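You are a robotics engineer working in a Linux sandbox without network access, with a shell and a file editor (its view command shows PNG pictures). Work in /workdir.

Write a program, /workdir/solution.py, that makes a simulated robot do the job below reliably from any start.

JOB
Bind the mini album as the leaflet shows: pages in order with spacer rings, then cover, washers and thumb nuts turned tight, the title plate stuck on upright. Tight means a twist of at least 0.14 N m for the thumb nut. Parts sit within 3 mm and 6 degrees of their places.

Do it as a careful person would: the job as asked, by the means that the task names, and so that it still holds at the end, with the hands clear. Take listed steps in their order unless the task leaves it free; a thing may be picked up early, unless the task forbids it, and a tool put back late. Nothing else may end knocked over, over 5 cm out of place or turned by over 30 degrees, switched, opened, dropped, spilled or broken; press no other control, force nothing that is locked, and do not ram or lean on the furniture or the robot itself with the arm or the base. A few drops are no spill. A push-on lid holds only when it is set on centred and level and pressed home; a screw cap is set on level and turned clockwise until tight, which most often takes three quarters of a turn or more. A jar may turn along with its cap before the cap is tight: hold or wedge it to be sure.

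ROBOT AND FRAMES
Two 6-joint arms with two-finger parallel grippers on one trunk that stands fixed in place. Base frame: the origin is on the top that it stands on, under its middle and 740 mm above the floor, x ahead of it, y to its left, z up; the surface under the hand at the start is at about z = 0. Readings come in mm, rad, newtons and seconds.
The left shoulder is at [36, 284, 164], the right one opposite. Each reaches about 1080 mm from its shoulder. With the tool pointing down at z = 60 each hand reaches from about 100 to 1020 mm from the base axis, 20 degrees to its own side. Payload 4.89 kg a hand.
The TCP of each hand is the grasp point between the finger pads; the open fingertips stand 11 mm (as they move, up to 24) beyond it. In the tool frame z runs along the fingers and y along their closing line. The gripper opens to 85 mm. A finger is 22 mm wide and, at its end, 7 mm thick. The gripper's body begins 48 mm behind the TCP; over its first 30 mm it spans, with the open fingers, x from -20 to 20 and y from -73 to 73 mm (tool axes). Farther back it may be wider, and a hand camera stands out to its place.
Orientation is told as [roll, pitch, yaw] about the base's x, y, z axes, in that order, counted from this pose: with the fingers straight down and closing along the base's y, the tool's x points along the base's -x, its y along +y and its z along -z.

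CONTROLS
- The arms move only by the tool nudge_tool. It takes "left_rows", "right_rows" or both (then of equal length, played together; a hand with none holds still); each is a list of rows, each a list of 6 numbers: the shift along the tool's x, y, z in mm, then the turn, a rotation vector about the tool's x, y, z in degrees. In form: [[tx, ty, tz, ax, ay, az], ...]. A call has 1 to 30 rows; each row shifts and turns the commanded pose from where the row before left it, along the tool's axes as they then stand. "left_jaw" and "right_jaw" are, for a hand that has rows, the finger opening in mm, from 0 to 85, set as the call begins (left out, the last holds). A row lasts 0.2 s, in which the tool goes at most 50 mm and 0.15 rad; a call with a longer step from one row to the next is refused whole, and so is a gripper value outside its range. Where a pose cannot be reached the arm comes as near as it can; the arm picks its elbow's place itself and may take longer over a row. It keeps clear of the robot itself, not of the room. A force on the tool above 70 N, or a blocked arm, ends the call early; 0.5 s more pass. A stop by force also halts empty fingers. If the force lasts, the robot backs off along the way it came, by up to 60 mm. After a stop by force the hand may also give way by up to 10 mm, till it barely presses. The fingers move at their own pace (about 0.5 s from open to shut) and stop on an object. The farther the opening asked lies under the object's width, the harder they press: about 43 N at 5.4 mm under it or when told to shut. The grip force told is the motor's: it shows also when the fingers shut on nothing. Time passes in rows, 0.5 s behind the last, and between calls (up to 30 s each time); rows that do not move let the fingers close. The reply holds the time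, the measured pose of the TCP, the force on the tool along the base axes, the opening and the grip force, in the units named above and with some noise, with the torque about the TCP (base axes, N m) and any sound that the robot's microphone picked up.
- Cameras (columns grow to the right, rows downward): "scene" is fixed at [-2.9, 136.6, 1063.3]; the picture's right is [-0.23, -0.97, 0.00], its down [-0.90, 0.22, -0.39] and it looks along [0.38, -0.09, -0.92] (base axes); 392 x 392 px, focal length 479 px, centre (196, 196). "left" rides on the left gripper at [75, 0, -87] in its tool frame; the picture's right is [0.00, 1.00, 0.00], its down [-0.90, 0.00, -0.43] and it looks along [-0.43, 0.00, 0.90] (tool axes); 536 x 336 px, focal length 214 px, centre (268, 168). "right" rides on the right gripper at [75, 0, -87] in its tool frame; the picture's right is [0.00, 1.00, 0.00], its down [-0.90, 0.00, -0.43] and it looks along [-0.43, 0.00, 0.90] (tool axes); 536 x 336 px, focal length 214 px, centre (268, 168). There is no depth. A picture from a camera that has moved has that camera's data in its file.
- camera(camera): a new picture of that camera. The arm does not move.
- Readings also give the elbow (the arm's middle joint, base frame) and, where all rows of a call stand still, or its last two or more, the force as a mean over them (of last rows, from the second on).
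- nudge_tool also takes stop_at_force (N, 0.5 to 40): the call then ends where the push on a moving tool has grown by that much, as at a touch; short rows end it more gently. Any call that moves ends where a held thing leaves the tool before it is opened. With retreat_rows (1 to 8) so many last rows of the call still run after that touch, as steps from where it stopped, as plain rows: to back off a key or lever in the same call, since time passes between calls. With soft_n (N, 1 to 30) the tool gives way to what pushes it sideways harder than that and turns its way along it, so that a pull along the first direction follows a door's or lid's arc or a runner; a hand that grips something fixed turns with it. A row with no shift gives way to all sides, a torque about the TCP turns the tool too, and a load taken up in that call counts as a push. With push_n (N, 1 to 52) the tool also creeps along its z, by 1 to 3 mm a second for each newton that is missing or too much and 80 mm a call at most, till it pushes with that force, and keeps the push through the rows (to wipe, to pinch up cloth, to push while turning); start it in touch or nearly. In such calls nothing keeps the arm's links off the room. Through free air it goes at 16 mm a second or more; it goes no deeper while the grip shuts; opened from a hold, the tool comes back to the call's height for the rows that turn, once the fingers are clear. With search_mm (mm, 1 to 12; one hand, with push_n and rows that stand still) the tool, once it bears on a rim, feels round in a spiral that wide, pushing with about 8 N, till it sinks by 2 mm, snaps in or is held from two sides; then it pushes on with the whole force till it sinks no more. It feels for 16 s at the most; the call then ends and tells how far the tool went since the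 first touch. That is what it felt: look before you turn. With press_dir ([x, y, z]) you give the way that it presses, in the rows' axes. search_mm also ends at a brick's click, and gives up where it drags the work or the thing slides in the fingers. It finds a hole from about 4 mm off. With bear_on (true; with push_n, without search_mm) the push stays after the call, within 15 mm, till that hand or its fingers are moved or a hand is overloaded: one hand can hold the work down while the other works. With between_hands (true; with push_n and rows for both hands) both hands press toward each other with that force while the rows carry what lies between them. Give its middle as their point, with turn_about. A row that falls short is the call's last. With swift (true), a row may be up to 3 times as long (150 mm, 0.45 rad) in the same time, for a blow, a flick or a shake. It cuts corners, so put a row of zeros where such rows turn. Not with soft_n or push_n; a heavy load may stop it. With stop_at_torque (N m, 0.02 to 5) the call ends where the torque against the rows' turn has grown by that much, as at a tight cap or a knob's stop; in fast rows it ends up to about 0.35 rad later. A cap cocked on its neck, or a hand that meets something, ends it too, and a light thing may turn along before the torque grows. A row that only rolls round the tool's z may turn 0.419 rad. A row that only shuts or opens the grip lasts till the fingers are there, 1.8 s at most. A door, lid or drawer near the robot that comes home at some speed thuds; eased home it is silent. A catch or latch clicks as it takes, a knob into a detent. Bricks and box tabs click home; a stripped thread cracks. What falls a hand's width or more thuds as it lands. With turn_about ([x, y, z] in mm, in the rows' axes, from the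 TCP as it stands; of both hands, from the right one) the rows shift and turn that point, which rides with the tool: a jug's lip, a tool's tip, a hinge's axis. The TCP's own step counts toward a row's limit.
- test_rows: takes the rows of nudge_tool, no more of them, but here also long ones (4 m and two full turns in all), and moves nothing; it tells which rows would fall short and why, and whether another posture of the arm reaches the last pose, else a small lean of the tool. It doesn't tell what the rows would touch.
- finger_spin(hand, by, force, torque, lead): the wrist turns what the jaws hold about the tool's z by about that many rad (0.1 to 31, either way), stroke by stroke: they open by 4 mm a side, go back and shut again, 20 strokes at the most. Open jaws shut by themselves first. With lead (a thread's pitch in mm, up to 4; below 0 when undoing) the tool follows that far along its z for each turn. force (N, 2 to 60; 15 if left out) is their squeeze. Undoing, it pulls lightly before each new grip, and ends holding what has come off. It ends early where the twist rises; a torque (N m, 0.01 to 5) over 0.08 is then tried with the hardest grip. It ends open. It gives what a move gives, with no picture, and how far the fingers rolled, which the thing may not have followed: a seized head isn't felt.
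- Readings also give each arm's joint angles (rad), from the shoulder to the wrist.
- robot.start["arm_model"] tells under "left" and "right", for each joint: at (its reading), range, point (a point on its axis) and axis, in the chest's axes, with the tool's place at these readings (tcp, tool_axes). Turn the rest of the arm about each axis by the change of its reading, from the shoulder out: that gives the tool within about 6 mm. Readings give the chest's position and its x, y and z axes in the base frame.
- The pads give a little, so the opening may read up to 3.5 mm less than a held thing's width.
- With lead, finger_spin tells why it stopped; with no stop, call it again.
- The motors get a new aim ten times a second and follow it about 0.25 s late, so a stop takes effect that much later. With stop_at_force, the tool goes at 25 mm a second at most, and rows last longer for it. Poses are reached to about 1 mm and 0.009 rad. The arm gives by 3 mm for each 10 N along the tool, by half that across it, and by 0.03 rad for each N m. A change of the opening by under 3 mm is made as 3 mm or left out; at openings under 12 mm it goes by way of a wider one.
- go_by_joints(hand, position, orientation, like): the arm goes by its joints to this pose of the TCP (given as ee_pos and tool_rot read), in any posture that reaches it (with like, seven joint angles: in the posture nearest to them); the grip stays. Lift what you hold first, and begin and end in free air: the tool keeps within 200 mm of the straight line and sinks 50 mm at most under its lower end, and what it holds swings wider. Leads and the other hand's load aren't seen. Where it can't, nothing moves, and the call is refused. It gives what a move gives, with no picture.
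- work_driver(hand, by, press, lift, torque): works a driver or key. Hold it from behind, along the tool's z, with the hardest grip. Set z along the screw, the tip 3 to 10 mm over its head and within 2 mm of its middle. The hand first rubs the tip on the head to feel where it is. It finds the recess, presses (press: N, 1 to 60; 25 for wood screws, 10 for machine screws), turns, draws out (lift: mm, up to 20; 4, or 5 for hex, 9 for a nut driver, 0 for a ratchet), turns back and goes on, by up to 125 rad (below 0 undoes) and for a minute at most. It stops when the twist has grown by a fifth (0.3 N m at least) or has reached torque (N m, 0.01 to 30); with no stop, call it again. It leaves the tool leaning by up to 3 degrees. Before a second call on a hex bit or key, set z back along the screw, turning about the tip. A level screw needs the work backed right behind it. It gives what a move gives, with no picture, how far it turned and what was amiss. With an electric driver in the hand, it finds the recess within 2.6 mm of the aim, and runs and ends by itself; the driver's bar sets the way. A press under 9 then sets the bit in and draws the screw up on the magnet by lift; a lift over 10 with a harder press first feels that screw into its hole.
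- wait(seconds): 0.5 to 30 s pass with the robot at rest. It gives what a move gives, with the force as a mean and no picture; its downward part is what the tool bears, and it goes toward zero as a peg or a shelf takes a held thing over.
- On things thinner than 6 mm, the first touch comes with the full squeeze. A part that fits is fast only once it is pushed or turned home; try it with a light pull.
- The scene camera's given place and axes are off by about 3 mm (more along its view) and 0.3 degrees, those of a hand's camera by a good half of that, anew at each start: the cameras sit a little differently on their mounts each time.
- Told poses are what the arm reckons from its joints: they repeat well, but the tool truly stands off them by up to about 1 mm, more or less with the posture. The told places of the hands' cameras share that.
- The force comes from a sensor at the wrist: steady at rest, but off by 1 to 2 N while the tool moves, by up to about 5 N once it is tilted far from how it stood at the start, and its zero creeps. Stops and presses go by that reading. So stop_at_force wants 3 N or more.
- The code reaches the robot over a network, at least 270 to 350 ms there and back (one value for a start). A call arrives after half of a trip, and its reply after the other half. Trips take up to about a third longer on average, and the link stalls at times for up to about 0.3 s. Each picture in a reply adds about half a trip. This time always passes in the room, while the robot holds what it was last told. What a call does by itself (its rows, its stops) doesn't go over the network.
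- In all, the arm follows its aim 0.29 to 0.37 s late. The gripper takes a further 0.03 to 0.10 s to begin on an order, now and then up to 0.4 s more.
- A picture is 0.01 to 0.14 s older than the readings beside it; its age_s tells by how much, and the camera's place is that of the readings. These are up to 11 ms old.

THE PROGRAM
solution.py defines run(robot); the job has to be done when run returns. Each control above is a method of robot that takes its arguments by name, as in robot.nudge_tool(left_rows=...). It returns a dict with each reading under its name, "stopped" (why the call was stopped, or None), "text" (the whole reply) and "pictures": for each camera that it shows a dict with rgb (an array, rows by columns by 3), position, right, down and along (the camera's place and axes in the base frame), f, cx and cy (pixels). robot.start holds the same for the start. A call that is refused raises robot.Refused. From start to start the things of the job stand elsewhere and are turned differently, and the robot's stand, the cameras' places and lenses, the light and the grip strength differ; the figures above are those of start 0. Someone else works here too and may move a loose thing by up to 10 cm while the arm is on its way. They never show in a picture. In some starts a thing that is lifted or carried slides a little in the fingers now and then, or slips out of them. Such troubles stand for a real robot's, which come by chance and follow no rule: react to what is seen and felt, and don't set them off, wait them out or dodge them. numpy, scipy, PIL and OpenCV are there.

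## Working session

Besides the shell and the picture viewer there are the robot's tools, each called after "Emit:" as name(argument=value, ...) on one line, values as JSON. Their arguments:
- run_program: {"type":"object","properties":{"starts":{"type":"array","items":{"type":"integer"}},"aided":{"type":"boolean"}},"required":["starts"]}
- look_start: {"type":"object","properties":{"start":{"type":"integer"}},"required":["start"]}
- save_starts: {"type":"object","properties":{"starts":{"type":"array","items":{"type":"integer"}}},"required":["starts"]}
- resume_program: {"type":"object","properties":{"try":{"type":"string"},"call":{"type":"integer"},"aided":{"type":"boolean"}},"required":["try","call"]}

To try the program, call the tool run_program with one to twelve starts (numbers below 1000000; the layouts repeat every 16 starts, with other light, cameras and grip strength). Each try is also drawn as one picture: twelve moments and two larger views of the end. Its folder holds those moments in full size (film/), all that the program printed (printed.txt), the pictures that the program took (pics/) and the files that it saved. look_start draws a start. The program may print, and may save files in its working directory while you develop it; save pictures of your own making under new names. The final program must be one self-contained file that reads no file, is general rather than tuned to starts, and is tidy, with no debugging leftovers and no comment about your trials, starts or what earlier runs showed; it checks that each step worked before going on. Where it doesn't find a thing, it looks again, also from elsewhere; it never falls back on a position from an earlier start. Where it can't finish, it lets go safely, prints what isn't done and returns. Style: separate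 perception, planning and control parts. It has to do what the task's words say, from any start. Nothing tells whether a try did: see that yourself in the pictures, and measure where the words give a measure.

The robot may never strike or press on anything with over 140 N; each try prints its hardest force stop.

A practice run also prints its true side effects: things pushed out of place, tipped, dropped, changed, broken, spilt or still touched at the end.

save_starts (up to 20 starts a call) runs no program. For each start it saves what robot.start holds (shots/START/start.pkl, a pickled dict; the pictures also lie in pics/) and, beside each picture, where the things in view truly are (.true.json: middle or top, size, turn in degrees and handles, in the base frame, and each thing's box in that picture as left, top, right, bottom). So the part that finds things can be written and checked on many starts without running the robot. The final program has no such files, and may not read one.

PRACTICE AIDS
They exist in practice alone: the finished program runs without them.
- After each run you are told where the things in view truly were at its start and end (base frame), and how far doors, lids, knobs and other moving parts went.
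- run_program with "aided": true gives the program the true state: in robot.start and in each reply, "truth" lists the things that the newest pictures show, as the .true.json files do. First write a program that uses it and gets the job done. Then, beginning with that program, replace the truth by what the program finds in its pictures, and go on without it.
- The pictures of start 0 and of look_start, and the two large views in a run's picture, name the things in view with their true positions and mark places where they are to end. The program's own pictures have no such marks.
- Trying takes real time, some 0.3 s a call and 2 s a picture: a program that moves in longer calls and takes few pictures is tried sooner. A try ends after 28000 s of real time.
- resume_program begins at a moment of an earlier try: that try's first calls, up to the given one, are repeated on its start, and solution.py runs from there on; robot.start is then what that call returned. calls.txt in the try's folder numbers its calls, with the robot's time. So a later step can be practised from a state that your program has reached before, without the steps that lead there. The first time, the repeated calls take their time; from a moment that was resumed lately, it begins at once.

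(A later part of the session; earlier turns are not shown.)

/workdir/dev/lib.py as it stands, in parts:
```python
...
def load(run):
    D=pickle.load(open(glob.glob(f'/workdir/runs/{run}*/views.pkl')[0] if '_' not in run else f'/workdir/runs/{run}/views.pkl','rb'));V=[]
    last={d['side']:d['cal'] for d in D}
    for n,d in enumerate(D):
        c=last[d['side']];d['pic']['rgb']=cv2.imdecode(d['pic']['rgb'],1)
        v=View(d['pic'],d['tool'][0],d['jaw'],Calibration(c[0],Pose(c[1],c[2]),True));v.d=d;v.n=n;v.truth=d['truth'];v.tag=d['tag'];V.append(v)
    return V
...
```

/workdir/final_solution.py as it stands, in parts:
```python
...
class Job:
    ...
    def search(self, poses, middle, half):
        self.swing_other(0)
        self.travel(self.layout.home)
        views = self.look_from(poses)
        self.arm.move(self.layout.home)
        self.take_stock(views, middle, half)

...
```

View /workdir/view/show.png

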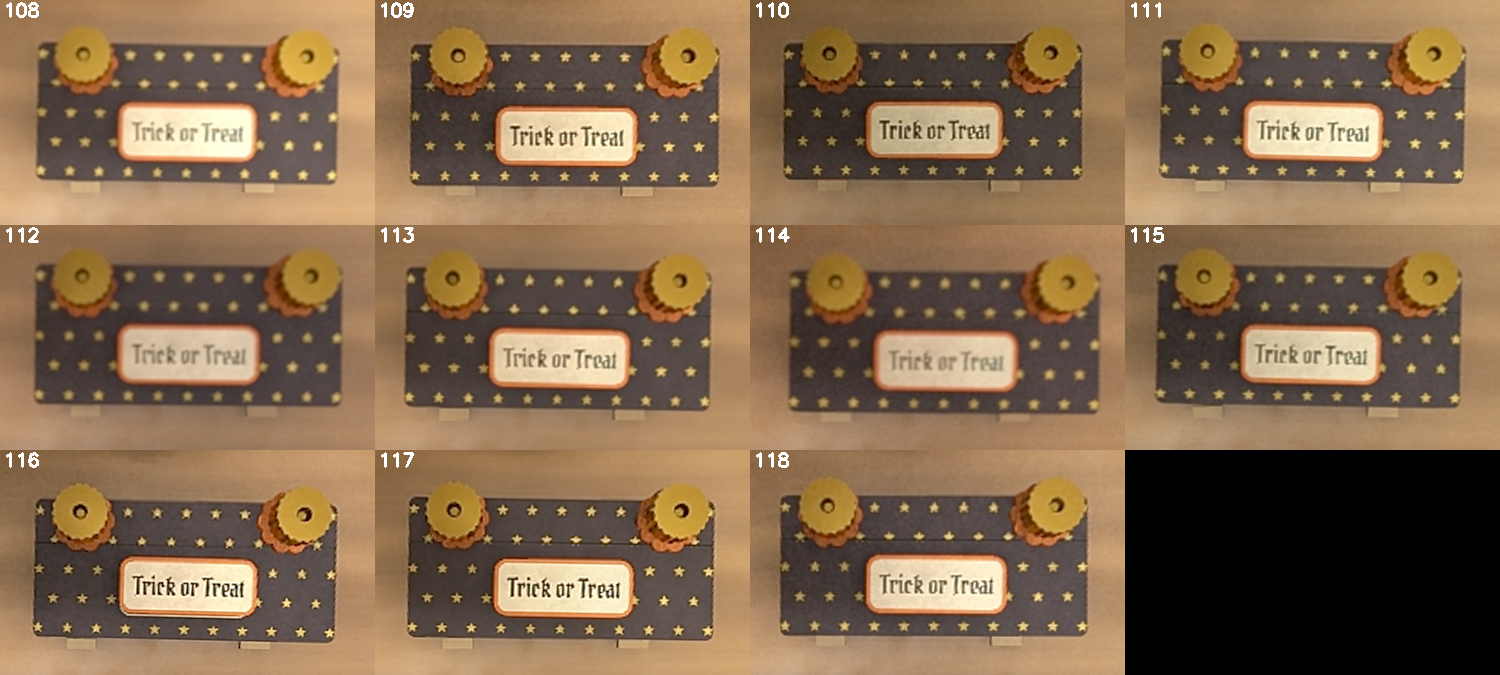

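View /workdir/runs/096_start117/film.png

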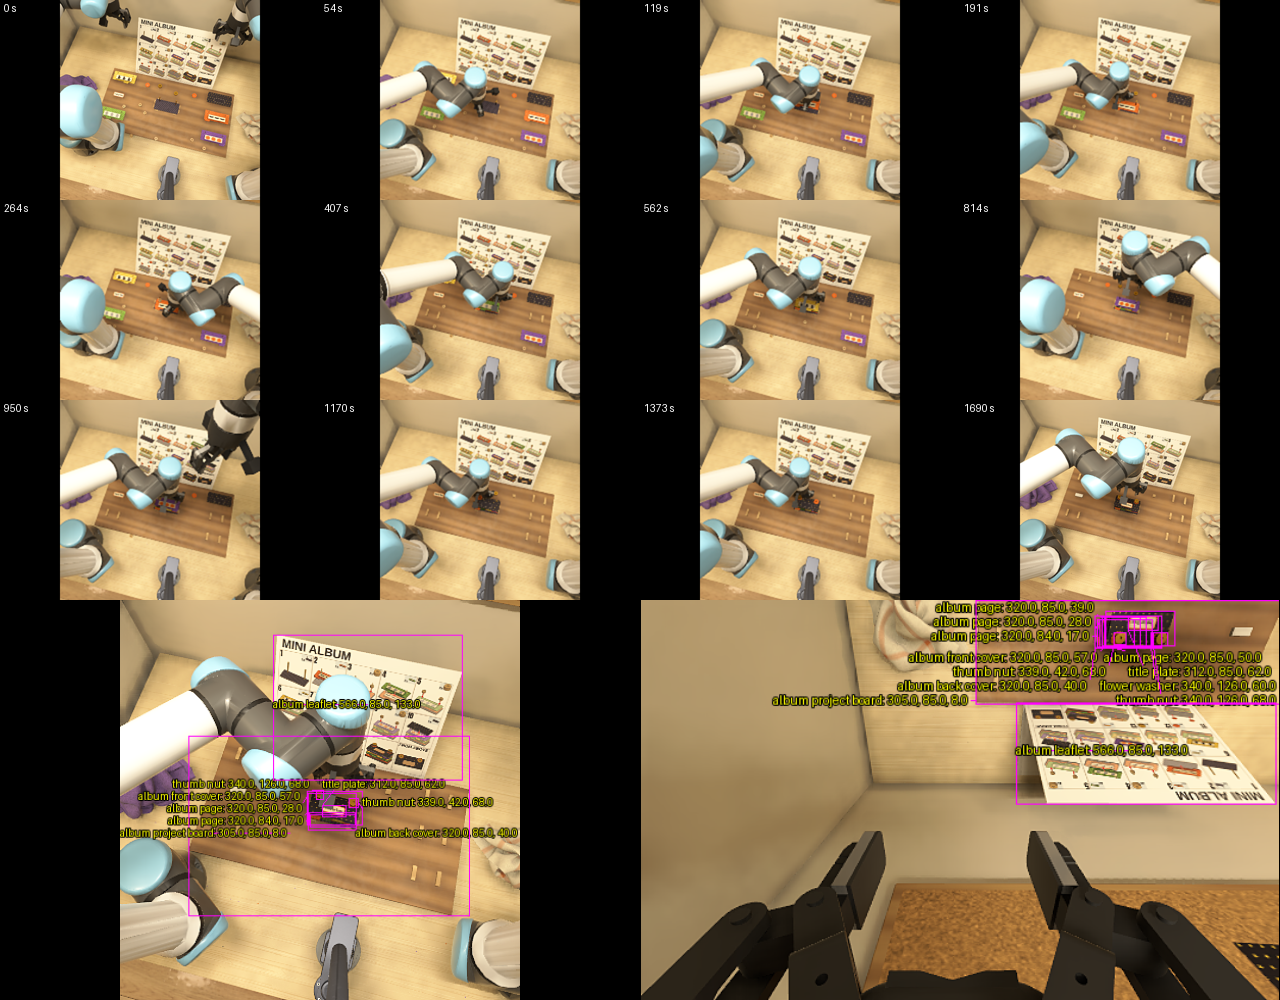

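```bash
cd /workdir; grep -i "torque" runs/096_start109/calls.txt | cut -c1-260 | head -12; sed -n 30,33p runs/096_start109/calls.txt | cut -c1-200; python - <<'E'
import cv2, numpy as np, glob, json, re
B={108:(320,86),109:(370,-15),110:(320,85),111:(370,85),112:(370,85),113:(370,85),114:(320,84),115:(320,35),116:(371,-15),117:(320,85),118:(370,35)}
cols=[]
for s,(x,y) in B.items():
    r=glob.glob(f'runs/09[56]_start{s}')[0]
    F=sorted((f for f in glob.glob(r+'/pics/*.png') if 'scene' not in f),key=lambda f:int(re.search(r'/(\d+)_',f[len(r):]).group(1)))
    seq=[]
    for f in F:
        c={k:np.array(v,float) for k,v in json.load(open(f[:-4]+'.json')).items()}
        p=c['position']
        if abs(p[0]-(x+19.5+30-75))<5 and abs(abs(p[1]-y)-28)<5 and p[2]<235:
            C=np.array([(x+45,y+75,35),(x+45,y-75,35),(x-45,y-75,35),(x-45,y+75,35)],float)
            q=C-p; z=q@c['along']
            uv=np.column_stack([c['cx']+c['f']*(q@c['right'])/z,c['cy']+c['f']*(q@c['down'])/z])
            H=cv2.getPerspectiveTransform(np.float32(uv),np.float32([(0,0),(240,0),(240,144),(0,144)]))
            im=cv2.warpPerspective(cv2.imread(f),H,(240,144),flags=cv2.INTER_AREA)
            seq.append((np.median(im[50:62,45:195].reshape(-1,3),0),im))
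    # the last picture before the top sheet changes
    groups=[]
    for k,(m,im) in enumerate(seq):
        n=m/m.sum()
        if groups and abs(n-groups[-1][0]).sum()<0.12: groups[-1]=(n,im,groups[-1][2]+1)
        else: groups.append((n,im,1))
    G=[g[1] for g in groups if g[2]>=2][:6]
    G+=[np.zeros_like(G[0])]*(6-len(G)); cv2.putText(G[0],str(s),(3,16),0,0.6,(255,255,255),2)
    cols.append(np.hstack(G))
cv2.imwrite('view/show.png',np.vstack(cols))
E
```

```text
30 37.7 s test_rows
31 42.4 s nudge_tool
32 42.7 s camera
33 43.3 s test_rows
```

View /workdir/view/show.png

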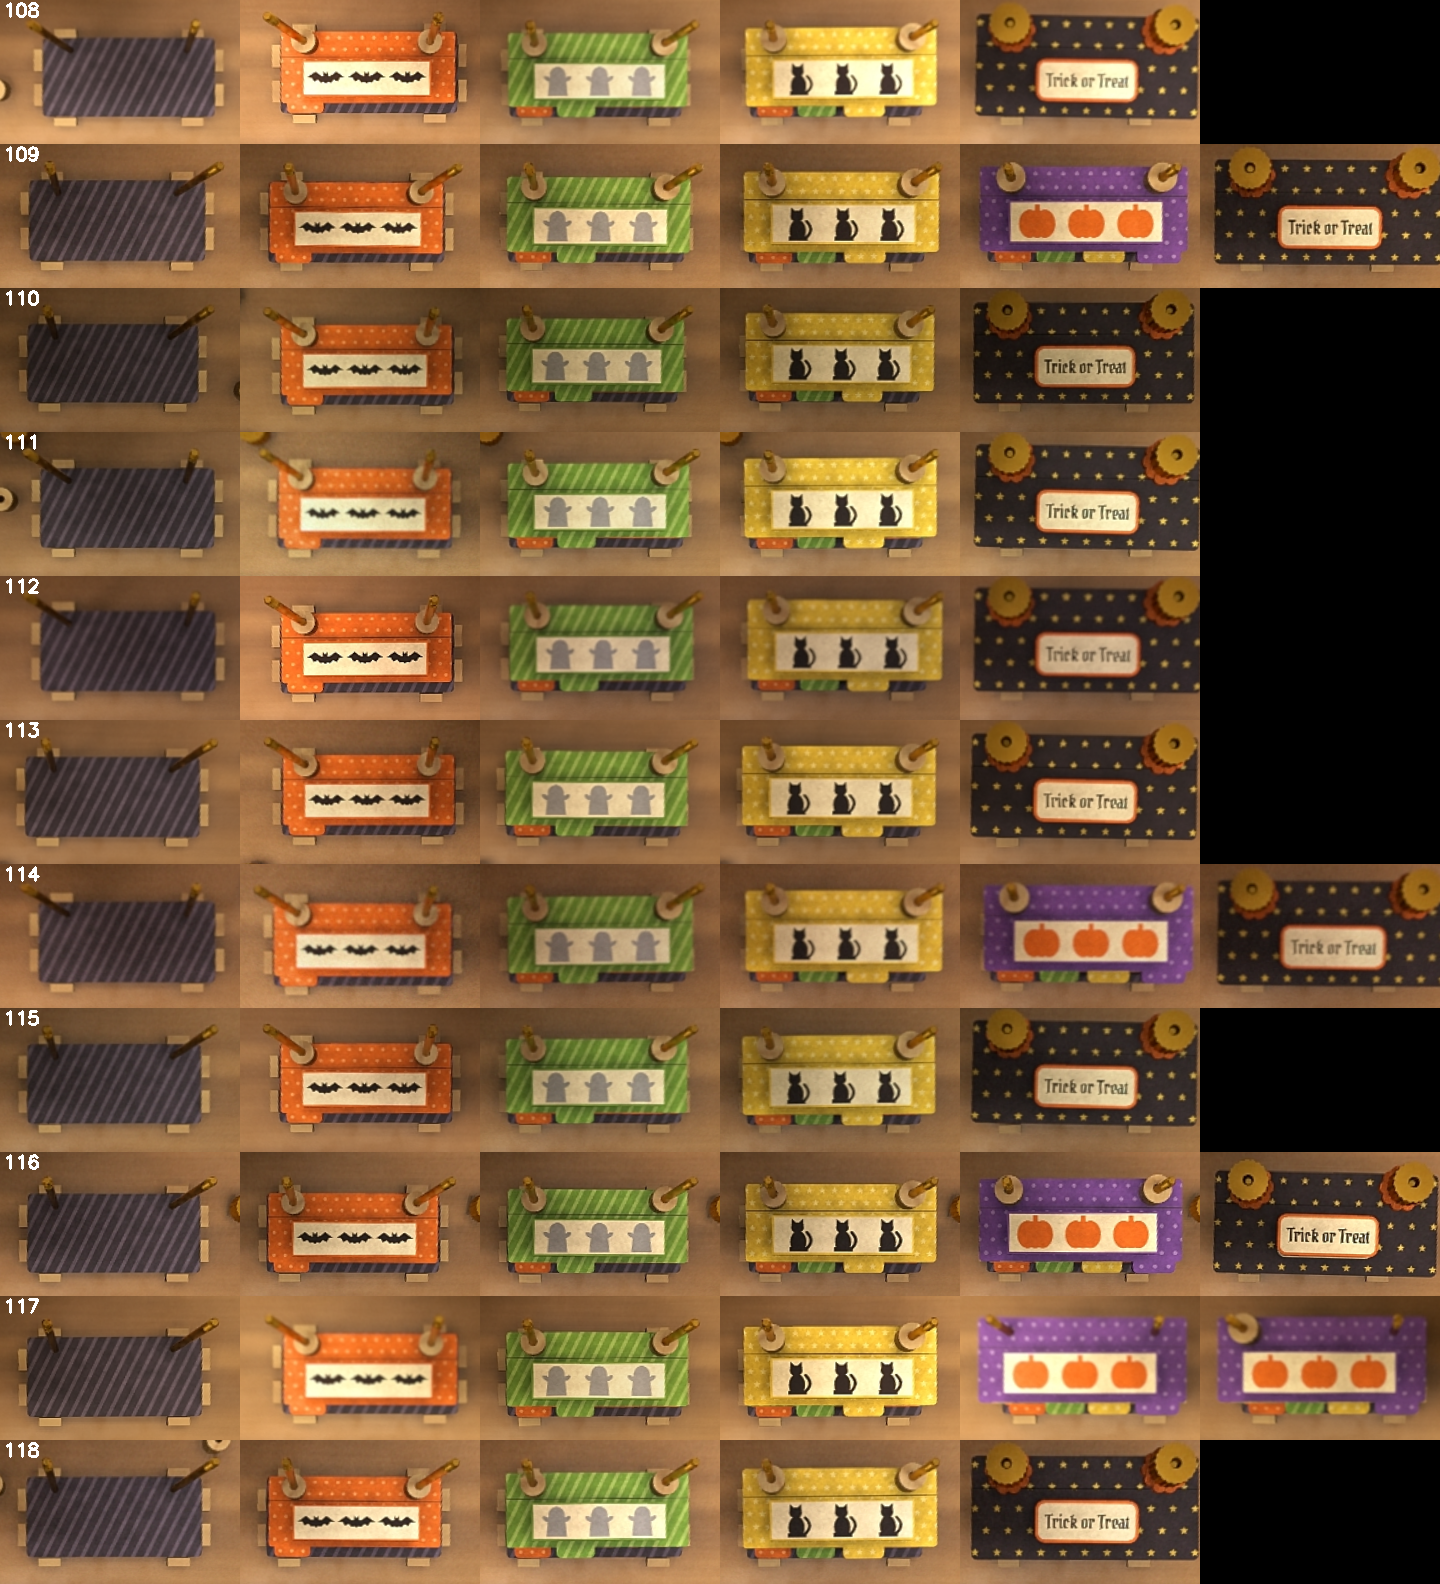

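```bash
cd /workdir; python - <<'E'
import cv2, numpy as np, glob, json, re
B={108:(320,86),109:(370,-15),110:(320,85),111:(370,85),112:(370,85),113:(370,85),114:(320,84),115:(320,35),116:(371,-15),117:(320,85),118:(370,35)}
ims=[]
for s,(x,y) in B.items():
    r=glob.glob(f'runs/09[56]_start{s}')[0]
    F=sorted((f for f in glob.glob(r+'/pics/*.png') if 'scene' not in f),key=lambda f:int(re.search(r'/(\d+)_',f[len(r):]).group(1)))
    last=np.zeros((216,360,3),np.uint8)
    for f in F:
        c={k:np.array(v,float) for k,v in json.load(open(f[:-4]+'.json')).items()}
        p=c['position']
        if abs(p[0]-(x+19.5+30-75))<5 and abs(abs(p[1]-y)-28)<5 and p[2]<235:
            C=np.array([(x+45,y+75,48),(x+45,y-75,48),(x-45,y-75,48),(x-45,y+75,48)],float)
            q=C-p; z=q@c['along']
            uv=np.column_stack([c['cx']+c['f']*(q@c['right'])/z,c['cy']+c['f']*(q@c['down'])/z])
            H=cv2.getPerspectiveTransform(np.float32(uv),np.float32([(0,0),(360,0),(360,216),(0,216)]))
            im=cv2.warpPerspective(cv2.imread(f),H,(360,216))
            b,g,rr=np.median(im[50:80,110:250].reshape(-1,3),0)
            if b>1.45*g and rr>1.25*g: last=im
    cv2.putText(last,str(s),(3,16),0,0.6,(255,255,255),2); ims.append(last)
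ims.append(np.zeros_like(last))
cv2.imwrite('view/show.png',np.vstack([np.hstack(ims[i*4:i*4+4]) for i in range(3)]))
E
cmp solution.py runs/096_start118/solution.py && echo "solution.py is the tested file"
```

```text
solution.py is the tested file
```

View /workdir/view/show.png

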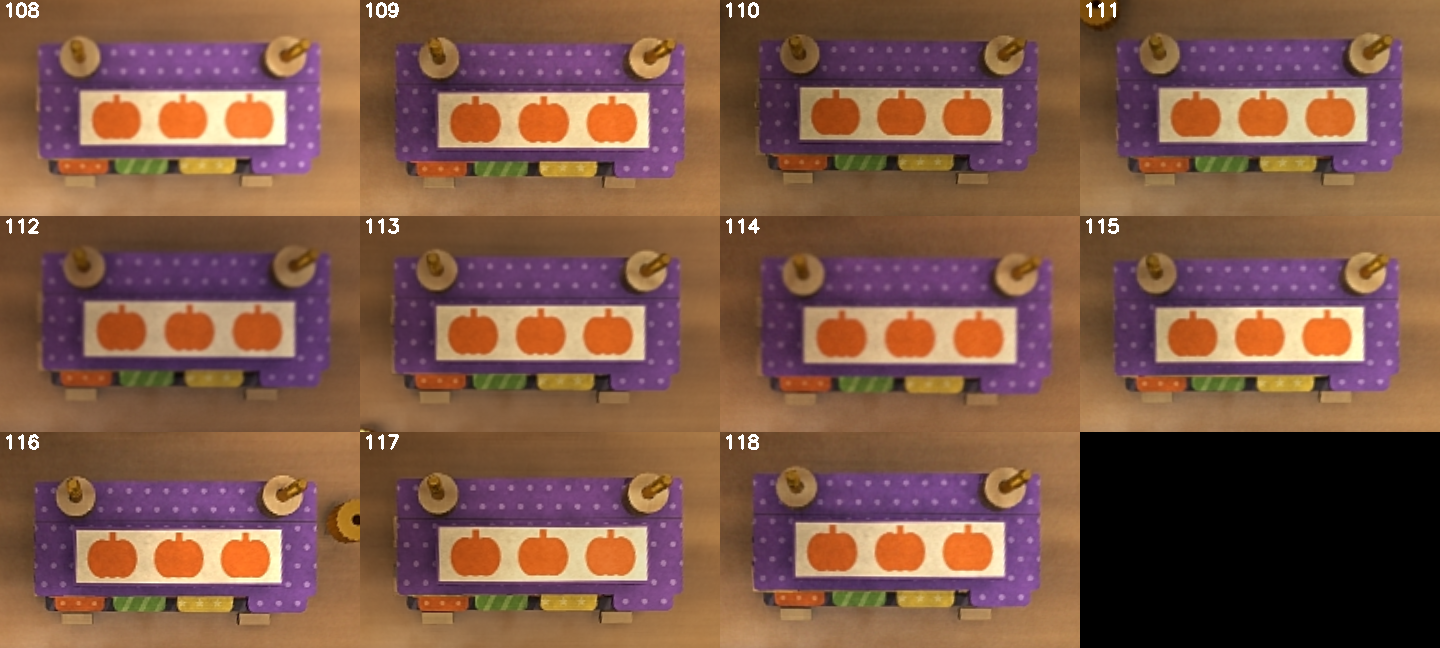

